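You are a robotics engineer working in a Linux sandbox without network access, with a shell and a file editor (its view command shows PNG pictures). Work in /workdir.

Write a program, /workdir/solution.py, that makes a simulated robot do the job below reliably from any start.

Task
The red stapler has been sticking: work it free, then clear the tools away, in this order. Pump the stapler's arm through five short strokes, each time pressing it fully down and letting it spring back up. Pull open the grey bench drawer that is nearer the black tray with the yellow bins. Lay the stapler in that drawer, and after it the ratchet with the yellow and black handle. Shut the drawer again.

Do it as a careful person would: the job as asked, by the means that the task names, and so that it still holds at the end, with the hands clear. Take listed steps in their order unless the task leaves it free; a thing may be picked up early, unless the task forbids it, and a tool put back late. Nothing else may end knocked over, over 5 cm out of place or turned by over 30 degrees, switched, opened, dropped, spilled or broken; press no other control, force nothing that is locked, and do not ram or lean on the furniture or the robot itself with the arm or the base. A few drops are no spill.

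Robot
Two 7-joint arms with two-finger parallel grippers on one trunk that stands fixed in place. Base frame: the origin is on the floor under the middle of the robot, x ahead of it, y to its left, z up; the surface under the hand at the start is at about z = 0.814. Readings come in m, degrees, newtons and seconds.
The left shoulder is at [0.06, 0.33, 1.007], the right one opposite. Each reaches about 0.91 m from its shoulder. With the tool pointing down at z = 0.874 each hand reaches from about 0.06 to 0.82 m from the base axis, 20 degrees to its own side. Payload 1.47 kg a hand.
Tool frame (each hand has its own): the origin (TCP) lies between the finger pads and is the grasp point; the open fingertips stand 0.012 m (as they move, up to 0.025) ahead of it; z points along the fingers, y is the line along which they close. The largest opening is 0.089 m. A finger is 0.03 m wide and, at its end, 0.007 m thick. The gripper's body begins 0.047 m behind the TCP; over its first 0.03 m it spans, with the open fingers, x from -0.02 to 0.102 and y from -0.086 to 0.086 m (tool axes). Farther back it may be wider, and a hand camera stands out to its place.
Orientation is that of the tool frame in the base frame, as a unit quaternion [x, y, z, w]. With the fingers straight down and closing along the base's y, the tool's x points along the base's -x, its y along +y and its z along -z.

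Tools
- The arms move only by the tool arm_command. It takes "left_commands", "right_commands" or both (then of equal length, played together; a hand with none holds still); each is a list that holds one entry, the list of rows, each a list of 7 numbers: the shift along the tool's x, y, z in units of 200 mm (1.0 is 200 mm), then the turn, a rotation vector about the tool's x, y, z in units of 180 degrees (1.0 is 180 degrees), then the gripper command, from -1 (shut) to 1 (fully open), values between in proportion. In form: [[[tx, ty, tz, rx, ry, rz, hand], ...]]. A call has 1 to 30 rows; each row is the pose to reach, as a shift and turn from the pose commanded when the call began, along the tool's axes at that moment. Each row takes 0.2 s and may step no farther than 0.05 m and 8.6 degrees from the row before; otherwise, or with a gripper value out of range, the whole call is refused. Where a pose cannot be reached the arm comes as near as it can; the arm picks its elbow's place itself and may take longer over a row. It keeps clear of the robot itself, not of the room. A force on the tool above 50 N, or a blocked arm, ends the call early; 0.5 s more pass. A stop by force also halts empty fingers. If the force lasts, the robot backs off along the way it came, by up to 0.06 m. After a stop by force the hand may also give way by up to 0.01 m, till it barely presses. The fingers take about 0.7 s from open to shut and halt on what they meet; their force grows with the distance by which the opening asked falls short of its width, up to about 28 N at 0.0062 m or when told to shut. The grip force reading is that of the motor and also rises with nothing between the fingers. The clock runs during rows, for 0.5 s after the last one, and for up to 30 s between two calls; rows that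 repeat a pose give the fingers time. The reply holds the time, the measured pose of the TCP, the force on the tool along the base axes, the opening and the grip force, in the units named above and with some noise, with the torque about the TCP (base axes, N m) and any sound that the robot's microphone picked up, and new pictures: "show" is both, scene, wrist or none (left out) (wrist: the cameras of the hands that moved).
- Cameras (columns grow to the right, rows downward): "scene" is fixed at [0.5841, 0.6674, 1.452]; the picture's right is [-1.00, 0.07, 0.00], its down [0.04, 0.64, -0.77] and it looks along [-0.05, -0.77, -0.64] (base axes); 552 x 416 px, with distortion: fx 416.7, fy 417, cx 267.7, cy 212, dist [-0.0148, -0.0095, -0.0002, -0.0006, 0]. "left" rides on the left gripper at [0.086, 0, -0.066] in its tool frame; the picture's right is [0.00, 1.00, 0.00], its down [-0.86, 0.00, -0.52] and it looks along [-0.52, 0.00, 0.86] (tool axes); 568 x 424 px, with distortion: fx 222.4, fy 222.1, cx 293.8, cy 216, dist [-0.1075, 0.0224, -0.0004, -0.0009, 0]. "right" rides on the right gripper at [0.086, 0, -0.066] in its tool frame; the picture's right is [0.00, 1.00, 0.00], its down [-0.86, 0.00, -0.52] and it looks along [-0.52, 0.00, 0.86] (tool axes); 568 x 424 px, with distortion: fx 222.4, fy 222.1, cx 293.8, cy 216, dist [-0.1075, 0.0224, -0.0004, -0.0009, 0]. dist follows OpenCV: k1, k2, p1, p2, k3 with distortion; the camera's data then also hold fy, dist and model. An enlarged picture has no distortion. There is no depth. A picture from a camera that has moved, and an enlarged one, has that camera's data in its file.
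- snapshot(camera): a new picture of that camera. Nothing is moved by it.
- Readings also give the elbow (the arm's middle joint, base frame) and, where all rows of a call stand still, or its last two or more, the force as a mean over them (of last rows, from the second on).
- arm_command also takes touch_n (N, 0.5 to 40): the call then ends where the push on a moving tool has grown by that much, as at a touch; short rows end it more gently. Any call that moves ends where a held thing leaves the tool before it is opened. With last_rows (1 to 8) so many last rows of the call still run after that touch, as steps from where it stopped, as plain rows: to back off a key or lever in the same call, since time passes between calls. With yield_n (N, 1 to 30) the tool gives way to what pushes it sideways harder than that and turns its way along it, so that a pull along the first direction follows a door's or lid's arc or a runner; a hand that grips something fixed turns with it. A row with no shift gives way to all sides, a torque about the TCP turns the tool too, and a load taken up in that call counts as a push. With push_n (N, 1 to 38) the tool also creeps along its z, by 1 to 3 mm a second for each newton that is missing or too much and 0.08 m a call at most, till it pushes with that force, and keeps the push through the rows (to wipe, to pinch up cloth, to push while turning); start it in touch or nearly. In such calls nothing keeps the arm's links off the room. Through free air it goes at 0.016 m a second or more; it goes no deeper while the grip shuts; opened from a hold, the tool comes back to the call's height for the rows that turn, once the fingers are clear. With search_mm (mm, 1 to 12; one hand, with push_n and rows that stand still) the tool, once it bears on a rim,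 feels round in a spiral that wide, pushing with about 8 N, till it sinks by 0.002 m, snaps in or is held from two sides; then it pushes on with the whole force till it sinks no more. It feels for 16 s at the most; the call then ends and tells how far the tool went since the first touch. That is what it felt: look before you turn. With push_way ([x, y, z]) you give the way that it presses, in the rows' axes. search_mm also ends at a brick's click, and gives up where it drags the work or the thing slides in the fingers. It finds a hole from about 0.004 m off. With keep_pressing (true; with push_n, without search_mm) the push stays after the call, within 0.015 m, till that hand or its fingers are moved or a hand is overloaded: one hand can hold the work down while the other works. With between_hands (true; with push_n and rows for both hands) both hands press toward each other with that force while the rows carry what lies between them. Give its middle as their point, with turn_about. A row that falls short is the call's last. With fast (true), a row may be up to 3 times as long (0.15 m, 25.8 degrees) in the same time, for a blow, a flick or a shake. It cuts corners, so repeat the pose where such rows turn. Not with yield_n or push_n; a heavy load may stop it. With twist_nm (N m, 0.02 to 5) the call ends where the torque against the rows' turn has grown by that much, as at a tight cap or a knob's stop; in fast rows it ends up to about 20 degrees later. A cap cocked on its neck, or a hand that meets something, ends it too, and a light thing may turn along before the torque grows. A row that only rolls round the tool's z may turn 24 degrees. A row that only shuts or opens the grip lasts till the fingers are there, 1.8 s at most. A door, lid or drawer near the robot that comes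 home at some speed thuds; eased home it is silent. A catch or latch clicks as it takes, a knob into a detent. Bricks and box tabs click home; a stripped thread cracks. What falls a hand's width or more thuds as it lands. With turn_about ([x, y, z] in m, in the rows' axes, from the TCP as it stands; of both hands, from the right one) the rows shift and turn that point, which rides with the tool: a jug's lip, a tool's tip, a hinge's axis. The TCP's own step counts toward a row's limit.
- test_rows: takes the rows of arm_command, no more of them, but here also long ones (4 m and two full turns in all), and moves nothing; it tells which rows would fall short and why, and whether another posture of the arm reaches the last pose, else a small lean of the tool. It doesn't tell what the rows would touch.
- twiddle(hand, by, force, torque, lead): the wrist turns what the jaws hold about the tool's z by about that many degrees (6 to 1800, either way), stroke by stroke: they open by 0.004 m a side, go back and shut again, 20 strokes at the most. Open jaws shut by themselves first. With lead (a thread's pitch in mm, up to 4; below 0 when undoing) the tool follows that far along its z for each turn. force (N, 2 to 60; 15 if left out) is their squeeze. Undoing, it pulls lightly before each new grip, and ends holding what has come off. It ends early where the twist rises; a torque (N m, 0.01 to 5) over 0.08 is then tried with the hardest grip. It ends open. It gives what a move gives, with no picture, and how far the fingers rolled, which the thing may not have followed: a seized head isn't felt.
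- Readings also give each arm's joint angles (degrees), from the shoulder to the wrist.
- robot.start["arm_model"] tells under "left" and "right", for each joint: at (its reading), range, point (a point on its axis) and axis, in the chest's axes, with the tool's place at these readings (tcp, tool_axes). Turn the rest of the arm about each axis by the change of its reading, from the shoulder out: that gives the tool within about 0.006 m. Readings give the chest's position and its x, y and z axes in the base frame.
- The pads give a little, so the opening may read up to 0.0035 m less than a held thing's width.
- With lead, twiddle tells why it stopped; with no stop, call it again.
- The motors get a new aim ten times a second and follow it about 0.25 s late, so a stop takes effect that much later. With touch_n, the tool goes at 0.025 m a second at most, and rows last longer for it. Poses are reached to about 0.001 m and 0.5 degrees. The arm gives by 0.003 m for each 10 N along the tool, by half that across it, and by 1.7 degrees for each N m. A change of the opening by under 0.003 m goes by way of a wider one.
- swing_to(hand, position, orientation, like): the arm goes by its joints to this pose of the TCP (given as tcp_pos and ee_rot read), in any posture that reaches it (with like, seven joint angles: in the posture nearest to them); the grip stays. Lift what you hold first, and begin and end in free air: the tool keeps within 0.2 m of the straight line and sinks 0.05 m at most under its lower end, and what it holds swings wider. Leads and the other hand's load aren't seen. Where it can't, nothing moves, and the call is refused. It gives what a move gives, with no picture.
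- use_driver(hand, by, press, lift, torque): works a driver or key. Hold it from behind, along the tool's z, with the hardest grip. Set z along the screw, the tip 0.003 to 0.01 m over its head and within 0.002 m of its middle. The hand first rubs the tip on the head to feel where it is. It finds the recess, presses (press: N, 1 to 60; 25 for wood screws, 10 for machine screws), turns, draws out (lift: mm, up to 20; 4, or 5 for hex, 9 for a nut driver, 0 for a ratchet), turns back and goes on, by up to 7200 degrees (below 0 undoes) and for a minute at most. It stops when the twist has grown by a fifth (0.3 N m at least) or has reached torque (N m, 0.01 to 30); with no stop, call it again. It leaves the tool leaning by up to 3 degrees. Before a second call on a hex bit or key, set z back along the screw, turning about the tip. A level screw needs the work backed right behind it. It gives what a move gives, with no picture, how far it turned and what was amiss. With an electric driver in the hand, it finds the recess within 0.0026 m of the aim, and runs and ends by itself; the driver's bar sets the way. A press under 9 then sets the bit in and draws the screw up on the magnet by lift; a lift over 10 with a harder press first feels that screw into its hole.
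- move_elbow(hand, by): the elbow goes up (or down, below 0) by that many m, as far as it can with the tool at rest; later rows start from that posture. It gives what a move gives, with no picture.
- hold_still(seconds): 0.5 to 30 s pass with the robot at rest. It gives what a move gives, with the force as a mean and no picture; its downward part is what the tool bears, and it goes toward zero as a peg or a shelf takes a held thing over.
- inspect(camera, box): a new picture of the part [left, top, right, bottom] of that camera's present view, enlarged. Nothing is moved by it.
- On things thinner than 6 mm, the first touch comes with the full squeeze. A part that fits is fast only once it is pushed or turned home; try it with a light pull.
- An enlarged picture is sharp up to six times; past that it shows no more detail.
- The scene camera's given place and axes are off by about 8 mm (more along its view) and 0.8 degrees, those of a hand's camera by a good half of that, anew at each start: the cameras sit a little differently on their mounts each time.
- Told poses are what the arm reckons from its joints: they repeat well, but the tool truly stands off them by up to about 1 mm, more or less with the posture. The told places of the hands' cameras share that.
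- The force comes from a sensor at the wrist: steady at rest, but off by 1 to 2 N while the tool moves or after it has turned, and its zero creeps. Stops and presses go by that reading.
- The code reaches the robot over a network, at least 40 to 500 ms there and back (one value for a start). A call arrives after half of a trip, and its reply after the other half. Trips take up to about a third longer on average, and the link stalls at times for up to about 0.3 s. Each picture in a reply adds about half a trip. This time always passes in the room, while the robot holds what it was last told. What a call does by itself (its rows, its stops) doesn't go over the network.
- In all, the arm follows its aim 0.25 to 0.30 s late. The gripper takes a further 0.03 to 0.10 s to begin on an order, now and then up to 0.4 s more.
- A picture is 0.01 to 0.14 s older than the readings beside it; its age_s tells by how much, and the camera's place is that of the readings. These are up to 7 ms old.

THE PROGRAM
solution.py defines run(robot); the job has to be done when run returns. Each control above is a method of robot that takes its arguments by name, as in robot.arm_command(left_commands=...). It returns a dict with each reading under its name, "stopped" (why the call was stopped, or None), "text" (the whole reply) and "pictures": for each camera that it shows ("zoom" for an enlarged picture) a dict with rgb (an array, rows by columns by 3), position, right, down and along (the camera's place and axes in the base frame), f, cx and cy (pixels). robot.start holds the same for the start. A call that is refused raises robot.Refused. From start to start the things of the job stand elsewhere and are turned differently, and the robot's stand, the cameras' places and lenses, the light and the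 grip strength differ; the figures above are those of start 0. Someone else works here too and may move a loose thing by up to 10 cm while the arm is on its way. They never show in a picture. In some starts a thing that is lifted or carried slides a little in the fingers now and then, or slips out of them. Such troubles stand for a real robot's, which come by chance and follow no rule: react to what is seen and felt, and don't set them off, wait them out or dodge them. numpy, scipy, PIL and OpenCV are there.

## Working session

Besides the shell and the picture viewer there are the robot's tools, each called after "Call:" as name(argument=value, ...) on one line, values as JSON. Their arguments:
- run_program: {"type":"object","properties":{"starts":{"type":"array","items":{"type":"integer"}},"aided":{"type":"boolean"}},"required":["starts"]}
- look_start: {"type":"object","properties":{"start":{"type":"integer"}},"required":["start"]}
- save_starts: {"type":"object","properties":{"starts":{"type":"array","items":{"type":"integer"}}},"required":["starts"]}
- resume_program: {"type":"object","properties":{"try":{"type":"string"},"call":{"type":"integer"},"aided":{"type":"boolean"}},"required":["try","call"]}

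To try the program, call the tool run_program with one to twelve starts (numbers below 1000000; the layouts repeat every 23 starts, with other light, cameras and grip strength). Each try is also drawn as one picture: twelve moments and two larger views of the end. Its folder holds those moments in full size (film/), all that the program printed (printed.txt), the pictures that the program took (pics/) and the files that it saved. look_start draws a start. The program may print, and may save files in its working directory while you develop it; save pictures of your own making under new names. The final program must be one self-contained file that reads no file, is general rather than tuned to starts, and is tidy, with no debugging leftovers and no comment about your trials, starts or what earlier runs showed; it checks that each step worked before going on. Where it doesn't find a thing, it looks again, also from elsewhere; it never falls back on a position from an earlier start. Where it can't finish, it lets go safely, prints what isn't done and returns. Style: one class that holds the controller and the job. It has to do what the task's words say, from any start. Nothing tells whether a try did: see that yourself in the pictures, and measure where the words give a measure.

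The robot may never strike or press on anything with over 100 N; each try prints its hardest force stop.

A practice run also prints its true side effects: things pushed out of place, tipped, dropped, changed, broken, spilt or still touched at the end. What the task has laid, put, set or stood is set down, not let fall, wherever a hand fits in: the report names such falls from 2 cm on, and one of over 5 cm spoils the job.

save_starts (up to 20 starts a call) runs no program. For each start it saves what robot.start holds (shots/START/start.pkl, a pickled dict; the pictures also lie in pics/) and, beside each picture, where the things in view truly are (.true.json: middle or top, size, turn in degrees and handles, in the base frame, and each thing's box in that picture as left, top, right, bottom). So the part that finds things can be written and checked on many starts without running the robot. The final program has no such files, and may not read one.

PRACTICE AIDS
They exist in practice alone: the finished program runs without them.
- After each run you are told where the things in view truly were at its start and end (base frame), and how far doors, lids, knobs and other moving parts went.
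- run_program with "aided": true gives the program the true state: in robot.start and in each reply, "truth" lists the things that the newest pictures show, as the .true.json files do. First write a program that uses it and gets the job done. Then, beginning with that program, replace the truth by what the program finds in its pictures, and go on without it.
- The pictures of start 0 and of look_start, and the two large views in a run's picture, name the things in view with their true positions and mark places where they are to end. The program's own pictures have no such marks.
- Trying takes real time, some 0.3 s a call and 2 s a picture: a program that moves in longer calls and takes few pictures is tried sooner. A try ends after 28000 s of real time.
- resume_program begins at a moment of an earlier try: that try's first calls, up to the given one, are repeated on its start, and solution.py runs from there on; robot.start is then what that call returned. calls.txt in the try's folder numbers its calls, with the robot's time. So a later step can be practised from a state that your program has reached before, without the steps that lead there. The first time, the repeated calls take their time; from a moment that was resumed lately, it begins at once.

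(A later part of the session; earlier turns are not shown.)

View /workdir/pics/a.png

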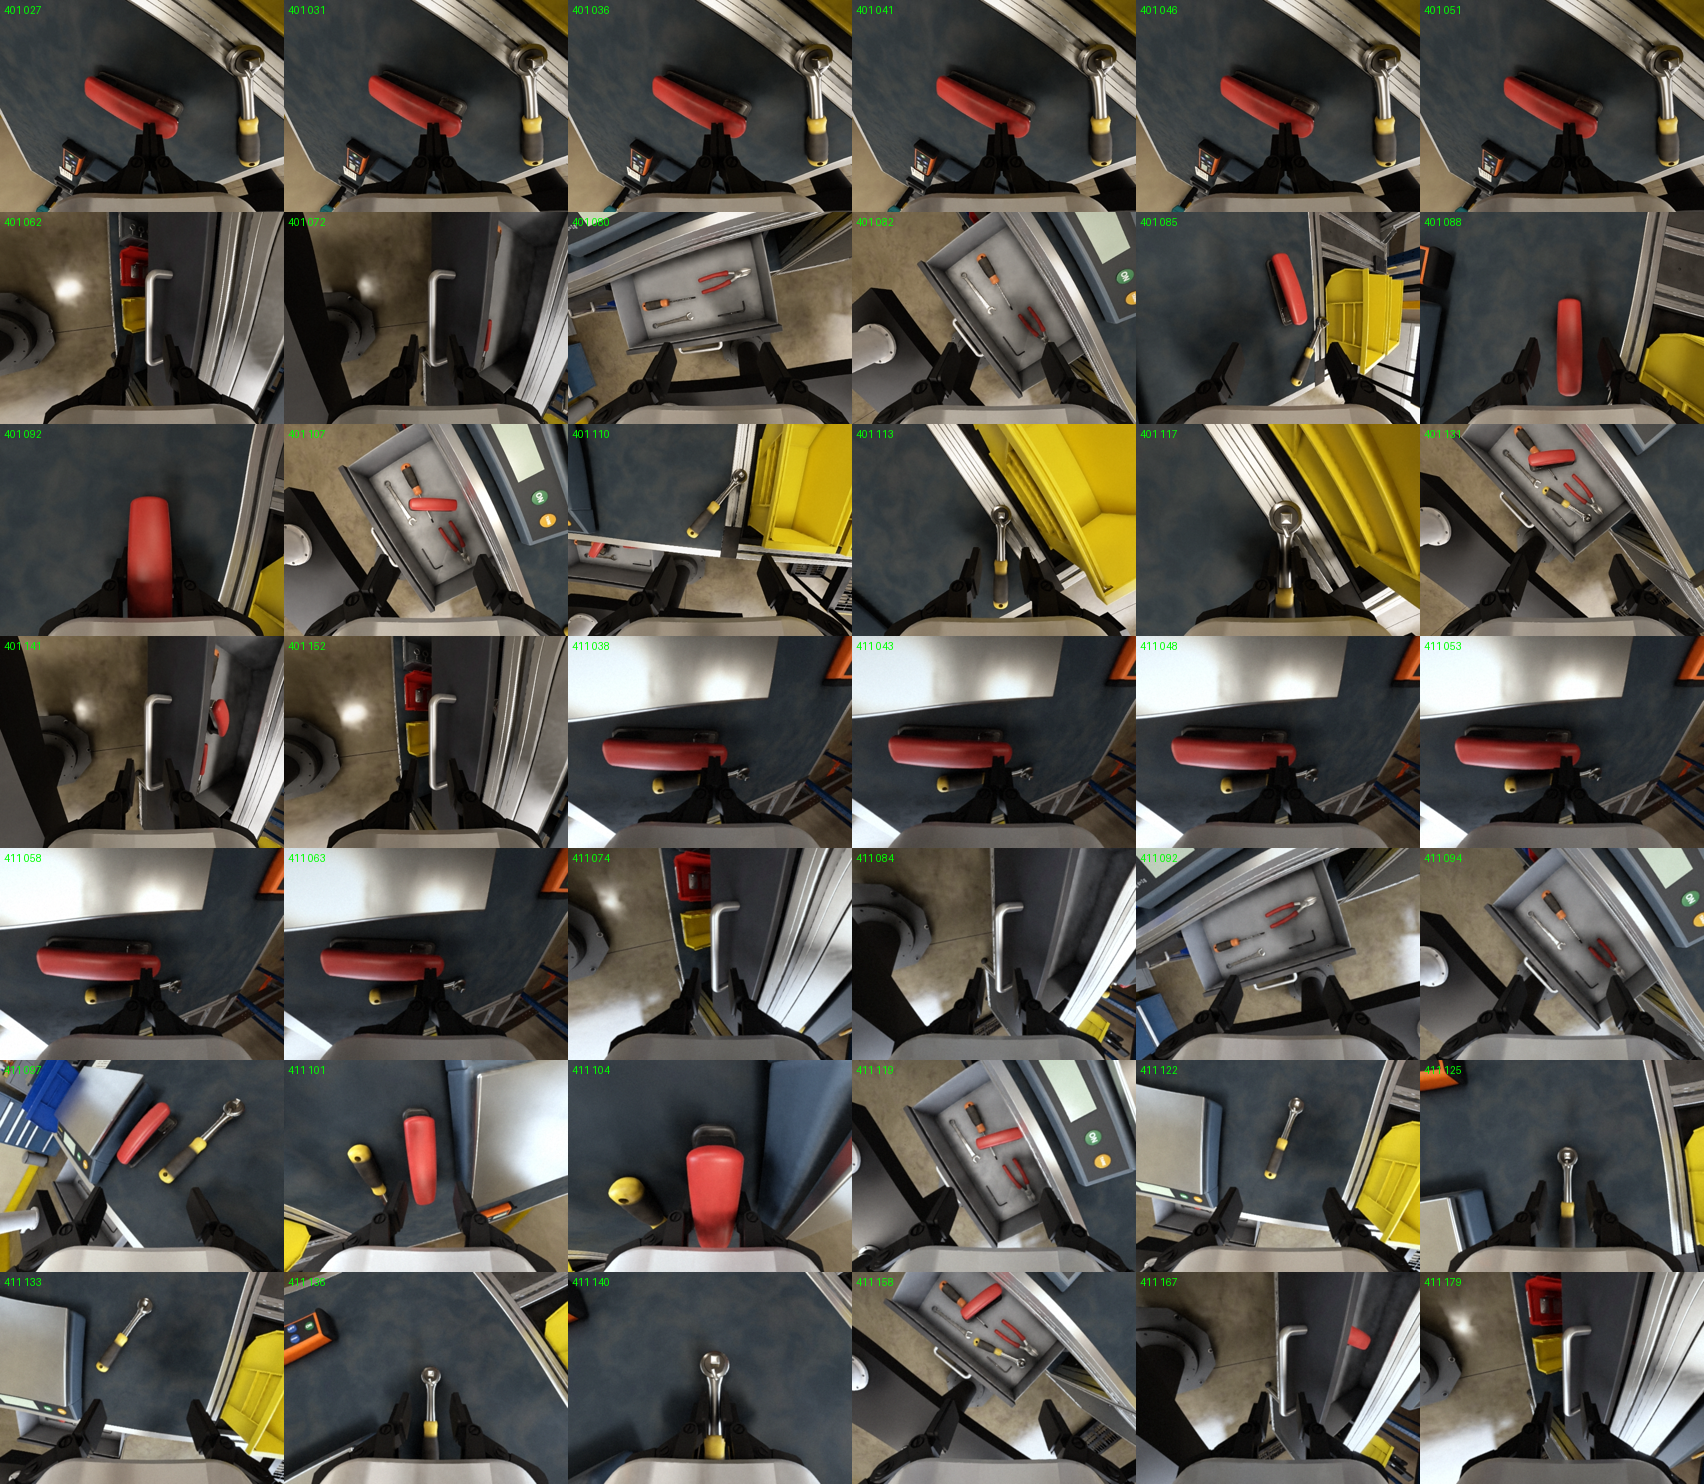

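```bash
cd /workdir && sed -n 420,900p solution.py
```

```text
        camera = self.camera(view)
        local = (points - camera.p) @ camera.R
        x, y = np.moveaxis(np.clip(local[..., :2] / np.maximum(local[..., 2:], 1e-3), -4, 4), -1, 0)
        k1, k2, p1, p2, k3 = view.get("dist", np.zeros(5))
        r2 = np.minimum(x * x + y * y, 4.0)
        radial = 1 + r2 * (k1 + r2 * (k2 + r2 * k3))
        x, y = x * radial + 2 * p1 * x * y + p2 * (r2 + 2 * x * x), y * radial + p1 * (r2 + 2 * y * y) + 2 * p2 * x * y
        return np.stack([view["f"] * x + view["cx"], view.get("fy", view["f"]) * y + view["cy"]], axis=-1)

    def on_level(self, view, rays, height):
        """Where camera rays meet a level plane, in the bench frame."""
        camera = self.camera(view)
        rays = rays @ camera.R.T
        return self.to_bench(camera.p + rays * (height - camera.p[2]) / np.minimum(rays[..., 2:], -1e-3))

    @staticmethod
    def sample(image, pixels):
        """An image's values at a 2-D array of pixels; zero outside of it."""
        return cv2.remap(np.asarray(image, np.float32), pixels.astype(np.float32), None, cv2.INTER_LINEAR)

    @staticmethod
    def brightness(view):
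        return np.log(view["rgb"].mean(axis=2) + 8.0)

    @staticmethod
    def yellow(view):
        """How yellow each pixel is, from 0 to 1."""
        r, g, b = np.moveaxis(cv2.GaussianBlur(view["rgb"].astype(np.float32), (0, 0), 0.7), -1, 0)
        return np.clip(4 * (g - b - 0.8 * np.abs(r - g)) / (g + 40) - 0.2, 0, 1)

    @staticmethod
    def red(view):
        """Which pixels are red; faint reflections beside a stronger red are left out."""
        r, g, b = np.moveaxis(cv2.GaussianBlur(view["rgb"].astype(np.float32), (0, 0), 0.7), -1, 0)
        strength = (r - g) * ((r - g > 0.22 * r + 8) & (np.abs(g - b) < 0.33 * (r - g) + 2))
        return strength > 0.4 * ndimage.maximum_filter(strength, 15)

    # ------------------------------------------------------------------ finding the bench

    def spot_bench(self, view):
        """The best match (score, frame) for the mat's corner: two bright rails, the yellow bins behind one."""
        cell = 0.005
        grid = np.stack(np.meshgrid(*[np.arange(-170, 171) * cell] * 2, [0.0], indexing="ij"), axis=-1)[:, :, 0]
        middle = np.array([*view["position"][:2], TOP_Z])
        layers = np.dstack([self.brightness(view), self.yellow(view), view["free"]])
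        from_above = self.sample(layers, self.project(view, middle + grid))

        def mean_over(layer, us, ns):
            """For each place of the mat's corner, the mean of a layer over a rectangle of the bench."""
            size = [max(1, round((high - low) / cell)) for low, high in (us, ns)]
            offset = np.round([(MAT_SIDE - np.mean(us)) / cell, (MAT_FRONT - np.mean(ns)) / cell])
            return ndimage.shift(ndimage.uniform_filter(layer, size, mode="constant"), offset, order=0)

        best = 0.0, None
        for angle in np.radians(np.arange(0, 180, 1.5)):
            axes = turn(UP, angle)
            light, yellow, seen = np.moveaxis(self.sample(from_above, (grid @ axes.T)[..., 1::-1] / cell + 170), -1, 0)
            seen = ndimage.minimum_filter(seen, 3) > 0.99
            rise_u, rise_n = [np.clip(4 * slope, -1, 1) * seen for slope in np.gradient(light)]
            front = mean_over(rise_n, (MAT_SIDE, 0.05), (MAT_FRONT, MAT_FRONT))
            side = mean_over(-rise_u, (MAT_SIDE, MAT_SIDE), (-0.60, -0.14))
            back = mean_over(-rise_n, (MAT_SIDE, 0.05), (MAT_BACK, MAT_BACK))
            rough = mean_over(np.hypot(rise_u, rise_n), (MAT_SIDE + 0.01, -0.15), (-0.60, MAT_FRONT - 0.01))
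            bins = mean_over(yellow * seen, (-0.85, -0.55), (-0.40, -0.14))
            rails = front + side + np.minimum(front, side) + 0.5 * back
            score = (rails - 3 * rough) * (0.6 + np.minimum(2 * bins, 0.4))
            peak = np.unravel_index(score.argmax(), score.shape)
            if score[peak] > best[0]:
                best = score[peak], Pose(middle + axes @ (grid[peak] - [MAT_SIDE, MAT_FRONT, TOP_Z]), axes)
        return best

    def mat_edges(self, view, reach):
        """Rays to the mat's edges, sought this far from where they should be: (rays, outward, distance) each."""
        light = np.dstack([view["rgb"].mean(axis=2), view["free"]])
        across = np.linspace(-reach, reach, 61)
        edges = []
        for outward, level, along, span in [(Y, MAT_FRONT, X, (-0.46, 0.20)), (-Y, -MAT_BACK, X, (-0.46, 0.20)),
                                            (-X, -MAT_SIDE, Y, (-0.68, -0.145))]:
            line = outward * level + TOP_Z * UP + np.arange(*span, 0.01)[:, None] * along
            pixels = self.project(view, self.to_base(line[:, None] + across[:, None] * outward))
            profile, seen = np.moveaxis(self.sample(light, pixels), -1, 0)
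            dark = np.median(profile[:, :10], axis=1, keepdims=True)
            bright = profile.max(axis=1, keepdims=True)
            step = np.argmax(profile > (dark + bright) / 2, axis=1)
            good = (seen.min(1) > 0.99) & (bright[:, 0] > 1.35 * dark[:, 0] + 10) & (step > 8) & (step < 54)
            rays = self.sample(view["rays"], pixels)[np.arange(len(step)), step]
            edges.append((rays[good], outward, level))
        return edges

    def place_bench(self, x, y, angle):
        self.bench = Pose(np.array([x, y, 0.0]), turn(UP, angle))

    def fit_bench(self, views):
        """Fit the bench frame and the camera's mount to the mat's edges; gives the count of points that agree."""
        hand = views[0]["hand"]
        spread = np.r_[[0.005] * 3, np.radians([0.4] * 3), 0.3]

        def misfits(guess, edges):
            self.place_bench(*guess[:3])
            self.mount[hand] = guess[3:9] * spread[:6]
            parts = []
            for view, rays, outward, level in edges:
                points = self.on_level(view, rays, TOP_Z)
                sight = self.to_base(points) - view["position"]
                pixel = dot(sight, sight) / -sight[:, 2] / view["f"] / np.linalg.norm(rays, axis=1)
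                parts.append(((points @ outward - level) / pixel - guess[9] * spread[6]) / 0.4)
            return np.concatenate(parts + [np.repeat(guess[3:] / 2, 16)])

        guess = np.r_[self.bench.p[:2], np.arctan2(self.bench.R[1, 0], self.bench.R[0, 0]),
                      self.mount[hand] / spread[:6], 0.0]
        for reach in (0.022, 0.008):
            edges = [(view, *edge) for view in views for edge in self.mat_edges(view, reach)]
            guess = least_squares(misfits, guess, loss="cauchy", f_scale=150 * reach, args=(edges,),
                                  x_scale=np.r_[0.004, 0.004, 0.01, np.ones(7)]).x
            agreeing = np.abs(misfits(guess, edges)[:-16 * 7]) < 2
        return agreeing.sum()

    def survey(self):
        """Find the bench frame, and the tools if they show."""
        self.bench = None
        self.park(OTHER_HAND)
        for x, y in ((0.70, -0.28), (0.58, -0.55), (0.70, 0.0), (0.40, -0.70), (0.50, -0.30)):
            heading = np.arctan2(y - self.shoulder[TOOL_HAND][1], x)
            self.travel(TOOL_HAND, self.camera_pose(np.array([x, y, TOP_Z]), 0.48, heading, np.radians(10), 0.0))
            views = [self.picture(TOOL_HAND)]
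            score, self.bench = self.spot_bench(views[0])
            if score > 1.45 and self.fit_bench(views) > 60:
                views += [self.look_at(TOOL_HAND, [u, n, TOP_Z], *sight) for u, n, *sight in (
                    (-0.33, -0.33, 0.42, 0, -70), (-0.36, -0.16, 0.24, 0, 0), (-0.20, -0.05, 0.36, 10, 70))]
                if self.fit_bench(views) > 200:
                    for view, kind in itertools.product(views, (STAPLER, RATCHET)):
                        self.recognise(view, kind)
                    return
            self.bench, self.mount[TOOL_HAND] = None, np.zeros(6)
        raise self.Trouble("the bench is nowhere to be seen")

    # ------------------------------------------------------------------ finding the tools

    def bears(self, point):
        """Whether the bench top, the scale or the open drawer has a surface at this bench point."""
        u, n, z = point
        if z == FLOOR_Z:
            return abs(u) < FLOOR_HALF and -0.14 < n < self.drawer + PANEL_IN
        on_scale = box_distance(np.array([u, n]), SCALE[:, :2]) < 0
        return -0.53 < u < 0.3 and -0.78 < n < FRONT_N + 0.01 and on_scale == (z > TOP_Z)

    @staticmethod
    def cap_points(roll, dip):
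        """Points on the stapler's red cap, with the stapler upright or rolled onto a side."""
        angle = np.arange(16) * np.pi / 8
        c, s = [np.sign(wave) * np.sqrt(np.abs(wave)) for wave in (np.cos(angle), np.sin(angle))]
        points = np.vstack([np.column_stack([np.full(16, x), half * c, (low + high + (high - low) * s) / 2])
                            for x, half, low, high in CAP])
        points = (points - HINGE) @ turn(Y, dip).T + HINGE
        return (points - STAPLER.size * UP / 2) @ turn(X, roll).T + size_as_it_lies(STAPLER, roll) * UP / 2

    def fit_cap(self, view, known, outline, start):
        """Lay the stapler's cap over an outline, trusting only the known pixels; gives (misfit in m, place)."""
        camera = self.camera(view)
        ways = turn(UP, np.arange(24) * np.pi / 12)[:, :2, 0].T
        distance = np.linalg.norm(self.to_base(start.p) - camera.p)
        facing = Rotation.align_vectors([unit(outline).mean(axis=0)], [UP])[0].as_matrix()
        rays = outline @ facing
        extent = (rays[:, :2] / rays[:, 2:] @ ways).max(axis=0)
        cap = self.cap_points(start.roll, start.dip)

        def laid(guess):
            points = self.to_base(cap @ turn(UP, guess[2]).T + [*guess[:2], start.p[2]])
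            return points, self.sample(known, self.project(view, points[None]))[0] > 0.5

        def misfits(guess):
            points, shown = laid(guess)
            local = (points - camera.p) @ camera.R @ facing
            spans = local[:, :2] / np.maximum(local[:, 2:], 1e-3) @ ways
            gaps = distance * (extent - spans.max(axis=0))
            return np.where(shown[spans.argmax(axis=0)] | (gaps > 0), gaps, 0.15 * gaps)

        fit = least_squares(misfits, [*start.p[:2], start.yaw], loss="soft_l1", f_scale=0.001,
                            x_scale=[0.01, 0.01, 0.15], max_nfev=25)
        misfit = np.abs(fit.fun).mean() if laid(fit.x)[1].mean() > 0.45 else np.inf
        return misfit, start._replace(p=np.r_[fit.x[:2], start.p[2]], yaw=wrap(fit.x[2]))

    def red_patches(self, view, height):
        """The solid red patches of a picture: (rays to its outline, the pixels that can be trusted) for each.

        In the drawer they are also given without what lay there before, since red things may touch."""
        red = cv2.morphologyEx(self.red(view).astype(np.uint8), cv2.MORPH_OPEN, np.ones((3, 3), np.uint8))
        glare = (view["rgb"][..., 0] > 190) & (view["rgb"][..., 0] >= view["rgb"][..., 1]) & (view["rgb"][..., 2] > 140)
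        areas = [True]
        if height == FLOOR_Z:
            areas.append(self.floor_gaps(self.on_level(view, view["rays"], FLOOR_Z + 0.005)) > 0.002)
        for area in areas:
            mask, known = red * area, ((view["free"] & ~glare | red) * area).astype(np.float32)
            for contour in cv2.findContours(mask, cv2.RETR_EXTERNAL, cv2.CHAIN_APPROX_NONE)[0]:
                hull = cv2.convexHull(contour)
                inside = cv2.fillConvexPoly(np.zeros_like(mask), hull, 1) > 0
                if mask[inside].sum() >= 0.72 * known[inside].sum():
                    yield view["rays"][hull[:, 0, 1], hull[:, 0, 0]], known

    def flank_misfit(self, view, place):
        """How far a stapler on its side fails to show steel beside its dark base, and more at its nose than behind."""
        if not place.roll:
            return 0.0
        spans = ((-0.064, -0.05), (0.005, 0.018)), ((-0.03, 0.04), (0.003, 0.03)), ((0.04, 0.06), (-0.01, 0.006))
        zones = [combos(np.linspace(*xs, 6), np.sign(place.roll) * np.linspace(*ys, 12), [0.028]).T for xs, ys in spans]
        light = self.sample(self.brightness(view), self.project(view, self.to_base(placed(np.array(zones), place))))
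        hinge, middle, nose = np.percentile(light, (5, 90), axis=1).T
        return 0.5 * max(1 - np.ptp(middle) / 0.6, 0) + 0.3 * np.clip(0.6 + hinge.max() - nose.max(), 0, 1)

    def stapler_matches(self, view, height):
        """Places on one level at which the stapler explains a red patch: (misfit, place), good below 1."""
        for outline, known in self.red_patches(view, height):
            flat = self.on_level(view, outline, height + 0.045)[:, :2]
            centre, sides, angle = cv2.minAreaRect(flat.astype(np.float32))
            if not (0.075 < max(sides) < 0.26 and min(sides) > 0.012 and self.bears([*centre, height])):
                continue
            yaw = np.radians(angle + 90 * (sides[1] > sides[0]))
            for half_turn in (0, np.pi):
                for lie in ((0.0, 0.0), (0.0, FULL_DIP), (np.pi / 2, 0.0), (-np.pi / 2, 0.0)):
                    start = Place(np.r_[centre, height], yaw + half_turn, *lie)
                    misfit, place = self.fit_cap(view, known, outline, start)
                    yield misfit / 0.0025 + 0.15 * any(lie) + self.flank_misfit(view, place), place

    def ratchet_matches(self, view, height):
        """Places on one level at which the ratchet explains the picture: (misfit, place), good below 1."""
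        layers = np.dstack([self.yellow(view), self.brightness(view), view["free"]]).astype(np.float32)

        def look_up(points):
            points = np.concatenate([points, np.full(points.shape[:2] + (1,), height + 0.018)], axis=2)
            return np.moveaxis(self.sample(layers, self.project(view, self.to_base(points))), -1, 0)

        def under(guesses, x, y):
            """The layers at points of the ratchet, for each guess (u, n, yaw)."""
            c, s = np.cos(guesses[:, 2:]), np.sin(guesses[:, 2:])
            return look_up(guesses[:, None, :2] + np.stack([c * x - s * y, s * x + c * y], axis=-1))

        x, y = combos(np.arange(-0.1085, 0.012, 0.003), np.arange(-0.0195, 0.02, 0.003))
        end = (x < -0.083) & (np.hypot((x + 0.086) / 0.0155, y / 0.015) < 1)
        collar = (np.abs(x - COLLAR) < 0.013) & (np.abs(y) < 0.012)
        rubber = (np.abs(x + 0.052) < 0.027) & (np.abs(y) < 0.011)

        def as_before(guesses):
            """What the handle's end counts for when it is out of view: more, the nearer to the last place."""
            if RATCHET not in self.places:
                return 0.0
            moved = np.linalg.norm(guesses[:, None, :2] - self.places[RATCHET].p[:2], axis=-1)
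            turned = np.abs(wrap(guesses[:, 2:] - self.places[RATCHET].yaw))
            return (moved < 0.03) * (turned < 0.3) * (0.77 - 0.7 * turned)

        def likeness(guesses):
            yellow, light, seen = under(guesses, x, y)

            def mean(values, where):
                return (values * seen * where).sum(1, keepdims=True) / ((seen * where).sum(1, keepdims=True) + 1e-6)

            product = np.clip((mean(light, end | collar) - mean(light, rubber)) / 0.2, 0, 1)
            for band, zone, unseen in ((end, x < -0.052, as_before(guesses)), (collar, x > -0.052, 0.0)):
                a, b = yellow - mean(yellow, zone), band - mean(band, zone)
                match = mean(a * b, zone) / np.sqrt((mean(a * a, zone) + 0.003) * mean(b * b, zone) + 1e-9)
                product *= np.where(seen[:, band].mean(1, keepdims=True) > 0.4, np.maximum(match, 0), unseen)
            return np.sqrt(product[:, 0])

        def round_head(guess):
            angle, radius = combos(np.arange(24) * np.pi / 12, np.arange(0.011, 0.0225, 0.001))
            _, light, seen = under(guess[None], HEAD + radius * np.cos(angle), radius * np.sin(angle))
            contrast = np.percentile(np.ptp(light.reshape(24, -1), axis=1), 25)
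            return min(contrast / 0.5, 1) if seen.mean() > 0.8 else 0.5

        cells = np.stack(np.meshgrid(np.arange(-0.56, 0.32, 0.003), np.arange(-0.80, 0.32, 0.003)), axis=-1)
        yellow = look_up(cells)[0]
        spots = cv2.GaussianBlur(yellow, (0, 0), 2) - cv2.GaussianBlur(yellow, (0, 0), 6)
        for spot in cells[(spots > 0.15) & (spots == ndimage.maximum_filter(spots, 7))]:
            if not self.bears([*spot, height]):
                continue
            yaws = np.radians(np.arange(0, 360, 5.0))
            guesses = np.column_stack([spot - COLLAR * turn(UP, yaws)[:, :2, 0], yaws])
            scores = likeness(guesses)
            for size in (0.003, 0.003, 0.0015, 0.0007) if scores.max() > 0.3 else ():
                guesses = guesses[scores.argmax()] + size * combos((-1, 0, 1), (-1, 0, 1), (-24, -12, 0, 12, 24)).T
                scores = likeness(guesses)
            best = guesses[scores.argmax()]
            misfit = (1 - scores.max()) / 0.34 + 0.6 * (1 - round_head(best))
            yield misfit, Place(np.r_[best[:2], height], wrap(best[2]))

    def recognise(self, view, kind):
        """Note where a picture shows a tool to lie; gives that place, or None.

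        Some views can't tell which way round it lies, so earlier ones count too, as does how it left the hand."""
        def alike(a, b):
            return b is not None and a.roll == b.roll and abs(wrap(a.yaw - b.yaw)) < 0.5

        def doubt(place):
            turned_round = np.cos(place.yaw - self.lost_heading.get(kind, place.yaw)) < 0
            return 0.2 * turned_round - self.trust.get(kind, 0) * alike(place, self.places.get(kind))

        match = self.stapler_matches if kind is STAPLER else self.ratchet_matches
        levels = (TOP_Z, FLOOR_Z, SCALE[1, 2]) if self.lifts[kind] else (TOP_Z,)
        ranked = [(misfit + doubt(place), misfit, place) for height in levels for misfit, place in match(view, height)]
        rank, misfit, best = min(ranked, key=lambda entry: entry[0], default=(0, np.inf, None))
        if misfit >= 1:
            return None
        self.trust[kind] = min([0.6] + [other - rank for other, _, place in ranked if not alike(place, best)])
        self.places[kind] = best
        return best

    def look_closely(self, kind):
        """Look at a tool where it was last seen, from other sides if need be; gives its place, or None."""
        place = self.places[kind]
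        away = place.p - self.to_bench(self.shoulder[TOOL_HAND])
        across = np.degrees(wrap(2 * (place.yaw - np.arctan2(away[1], away[0])) + np.pi) / 2)
        sights = [(0.24, 35, -0.65 * across, across), (0.26, 0, 0, 0), (0.30, 20, 60, 0)]
        for sight in sights[kind is RATCHET:]:
            if self.recognise(self.look_at(TOOL_HAND, place.p + 0.016 * UP, *sight), kind):
                return self.places[kind]
        return None

    def search(self, kind):
        """Look for a tool at its last place, then all over the mat and in the drawer; gives its place, or None."""
        if kind in self.places and self.look_closely(kind):
            return self.places[kind]
        targets = [[u, n, TOP_Z] for u, n in ((-0.32, -0.2), (-0.32, -0.52), (-0.1, -0.2), (-0.05, -0.5))]
        if self.lifts[kind]:
            targets.insert(1, [-0.06, self.drawer / 2 - 0.06, FLOOR_Z])
        for roll, target in itertools.product((0, 70), targets):
            self.places.pop(kind, None)
            if self.recognise(self.look_at(TOOL_HAND, target, 0.36, 10, roll), kind) and self.look_closely(kind):
                return self.places[kind]
        self.places.pop(kind, None)
        return None

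    def find(self, kind):
        """Where a tool lies now. One that has slipped into the drawer may lean on something, or lie on its back."""
        place = self.search(kind)
        if self.lifts[kind] and (place is None or kind is RATCHET and in_drawer(place)):
            views = [self.look_at(TOOL_HAND, [u, n, RIM_Z], 0.32) for u in (-0.17, 0.0) for n in (0.02, 0.13)]
            place = (self.ratchet_aslant if kind is RATCHET else self.stapler_on_its_back)(views) or place
        if place is None:
            raise self.Trouble(f"the {kind.name} is nowhere to be seen")
        self.places[kind] = place
        return place

    def line_up(self, kind, grip, lift):
        """Hover over a grip on a tool, till a picture from there shows that the hand is over it.

        If the tool doesn't show from there, it has to be seen a second time at that place from elsewhere."""
        for within in (0.004, 0.005, 0.007, 0.010):
            before, trust = self.places[kind], self.trust[kind]
            self.travel(TOOL_HAND, self.hand_at(before, grip, lift))
            now = self.recognise(self.picture(TOOL_HAND), kind)
            if apart(now, before) < within:
                self.trust[kind] = max(self.trust[kind], trust)
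                return now
            if apart(now, before) > 0.025:
                break
        if now is None and apart(self.hidden_at, before) < 0.005:
            return before
        self.hidden_at = before
        raise self.Trouble(f"the {kind.name} is no longer where it was")

    # ------------------------------------------------------------------ taking hold of a tool

    def grips(self, kind, anywhere=False):
        """The ways to take a tool where it lies, one for each lean along it: (cost, grip, wrist angle).

        It is taken by its centre of mass to be carried (a ratchet aslant by its collar), or anywhere to be slid."""
        place = self.places[kind]
        width = size_as_it_lies(kind, place.roll)[1] if place.roll or anywhere else kind.grip_width
        if anywhere:
            ranges = range(-70, 71, 10), range(-30, 31, 10), (-25, 0, 25), kind.size[0] * np.linspace(-0.4, 0.4, 7)
        elif place.pitch:
            ranges = range(-50, 51, 10), range(-30, 31, 6), (-15, 0, 15), COLLAR + np.array([0.02, 0, -0.02])
            width = COLLAR_WIDTH
        else:
            ranges = range(-50, 51, 10), range(-24, 25, 6), [0], kind.grips
        gaps = (0.002, 0.007, 0.012) if place.pitch or kind is STAPLER and not anywhere else [0.0015]
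        lean, side, skew, x, gap, flip = combos(*ranges, gaps, (0, np.pi))
        R = (turn(UP, np.radians(skew)) @ turn(X, np.radians(side)) @ turn(UP, flip) @ turn(Y, np.radians(lean))
             @ turn(X, np.pi))
        off_centre = (x - kind.grips[0]) / (0.08 if anywhere or place.pitch else 0.01 if place.roll else 0.02)
        best = {}
        for play, price in ((0.028, 0.0), (0.046 if anywhere else 0.014, 0.5)):
            opening = min(width + play, FULL_OPENING)
            height = gap + np.max([np.abs(R[:, 2]) @ [0.014, wide / 2 + 0.006, self.tip_ahead(wide)]
                                   for wide in (width, opening)], axis=0)
            ahead = (kind.grip_height - height) / R[:, 2, 2]
            p = x[:, None] * turn(Y, place.pitch)[:, 0] + kind.grip_height * UP - ahead[:, None] * R[..., 2]
            bite = self.tip_ahead(width) - ahead + 0.007 * np.abs(np.tan(np.radians(lean)))
            cost = (price + (lean / 30) ** 2 + (side / 10) ** 2 + (skew / 15) ** 2 + 80 * gap
                    + off_centre ** 2 + 200 * np.maximum(0.013 - bite, 0))
            left = np.flatnonzero(bite > 0.005)
            for lift in (HOVER, 0.04, 0.015, 0.0):
                poses = self.hand_at(place, Grip(p[left], R[left], opening), lift)
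                joints, spare, room = self.assess(TOOL_HAND, poses, opening, touching=kind)
                cost[left] += 40 * np.maximum(0.01 - spare, 0) + 100 * np.maximum(0.008 - room, 0)
                fits = (spare > 0.001) & (room > 0.002 + 0.002 * min(self.misses, 3))
                left, wrists = left[fits], joints[fits, 6]
            for i, wrist in zip(left, wrists):
                if cost[i] < best.get((lean[i], flip[i]), [np.inf])[0]:
                    best[lean[i], flip[i]] = cost[i], Grip(p[i], R[i], opening), wrist
        return sorted(best.values(), key=lambda entry: entry[0])

    def holds(self):
        return self.state[TOOL_HAND + "_gripper_force"] > 2 and self.width(TOOL_HAND) > 0.006

    def holds_well(self, kind, place):
        """Whether the fingers have found the right width, and the tool has not been moved along between them."""
        if place.pitch:
            return abs(self.width(TOOL_HAND) - COLLAR_WIDTH) < 0.01
        now = self.recognise(self.picture(TOOL_HAND), kind) or place
        return ((place.roll or abs(self.width(TOOL_HAND) - kind.grip_width) < 0.007)
                and np.linalg.norm(now.p - place.p) < 0.015 * (1 + self.misses))

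    def shut_on(self, kind, place):
        """Shut the fingers, on a stapler that lies on its side no farther than needed; tells whether they hold."""
        for opening in SIDE_GRIPS if place.roll and self.lifts[kind] < 3 else [0.0]:
            self.set_fingers(TOOL_HAND, opening)
            if self.holds():
                return True
        return False

    def take_hold(self, kind, grip, to_carry):
        """Bring the fingers down round a tool and shut them on it. In the drawer it may lie on other things."""
        self.set_fingers(TOOL_HAND, grip.opening)
        place = self.places[kind]
        if place.pitch:
            self.travel(TOOL_HAND, self.hand_at(place, grip, HOVER))
        else:
            place = self.line_up(kind, grip, HOVER)
        goal = self.hand_at(place, grip)
        self.move(TOOL_HAND, goal, 0.005, touch_n=5)
        if self.is_at(TOOL_HAND, goal, 0.03 if in_drawer(place) else 0.006):
            if self.shut_on(kind, place) and (not to_carry or self.holds_well(kind, place)):
                self.places[kind], self.misses = place, 0
                return
            self.set_fingers(TOOL_HAND, grip.opening)
        self.misses += 1
        self.move(TOOL_HAND, self.hand_at(place, grip, HOVER), 0.015)
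        raise self.Trouble(f"the fingers did not get round the {kind.name}")

    def plan_fetch(self, kind):
        """A grip and a shift that slide a tool to a nearer or freer part of the mat or of the drawer, or None."""
        place = self.places[kind]
        angle, length = combos(np.arange(16) * np.pi / 8, (0.05, 0.09, 0.13))
        ways = place.p + (length[:, None] * turn(UP, angle)[..., 0])[:, None] * np.linspace(0, 1, 7)[:, None]
        points = placed(box_points(kind, place.roll), Place(ways, place.yaw))
        gaps = np.min([self.clearance(points, self.drawer)]
                      + [self.distance_to(other, points) for other in self.places.keys() - {kind}], axis=(0, 3))
        area = [[MAT_SIDE, MAT_BACK], [0.3, MAT_FRONT]]
        if in_drawer(place):
            area = [[-FLOOR_HALF, FRONT_N + 0.03], [FLOOR_HALF, self.drawer + PANEL_IN]]
            gaps = np.minimum(gaps, self.floor_gaps(points).min(axis=2))
        far = np.linalg.norm(self.to_base(ways[:, -1]) - self.shoulder[TOOL_HAND], axis=1)
        cost = np.maximum(far - 0.74, 0) + 2 * np.maximum(0.06 - gaps[:, -1], 0) + 0.1 * length
        clear = ((gaps.min(axis=1) > np.minimum(gaps[:, 0], 0.01) - 0.002)
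                 & (box_distance(ways[:, -1, :2], area) < -0.04))
        grips = [grip for _, grip, _ in self.grips(kind, anywhere=True)]
        for way, grip in itertools.product(ways[clear][np.argsort(cost[clear])], grips):
            poses = self.hand_at(Place(way, np.full(len(way), place.yaw)), grip)
            _, spare, room = self.assess(TOOL_HAND, poses, grip.opening, holding=kind)
            if spare.min() > 0 and room.min() > 0.001:
                return grip, way[-1] - way[0]
        return None

    def fetch(self, kind):
        """Slide a tool that lies too far off, or hemmed in, to where the hand can work on it."""
        plan = self.plan_fetch(kind) if self.places[kind].p[2] <= TOP_Z else None
        if plan is not None:
            grip, by = plan
            self.take_hold(kind, grip, to_carry=False)
            self.shift(TOOL_HAND, self.bench.R @ by, 0.005, touch_n=12)
            self.set_fingers(TOOL_HAND, grip.opening)
            self.shift(TOOL_HAND, HOVER * UP, 0.015)
            self.places[kind] = self.places[kind]._replace(p=self.places[kind].p + by)
            self.find(kind)

    # ------------------------------------------------------------------ pumping the stapler

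    def plan_press(self, steepest):
        """How to set the shut fingers on the stapler's cap: as upright as reach allows, the camera at its side."""
        place = self.places[STAPLER]
        away = place.p - self.to_bench(self.shoulder[TOOL_HAND])
```

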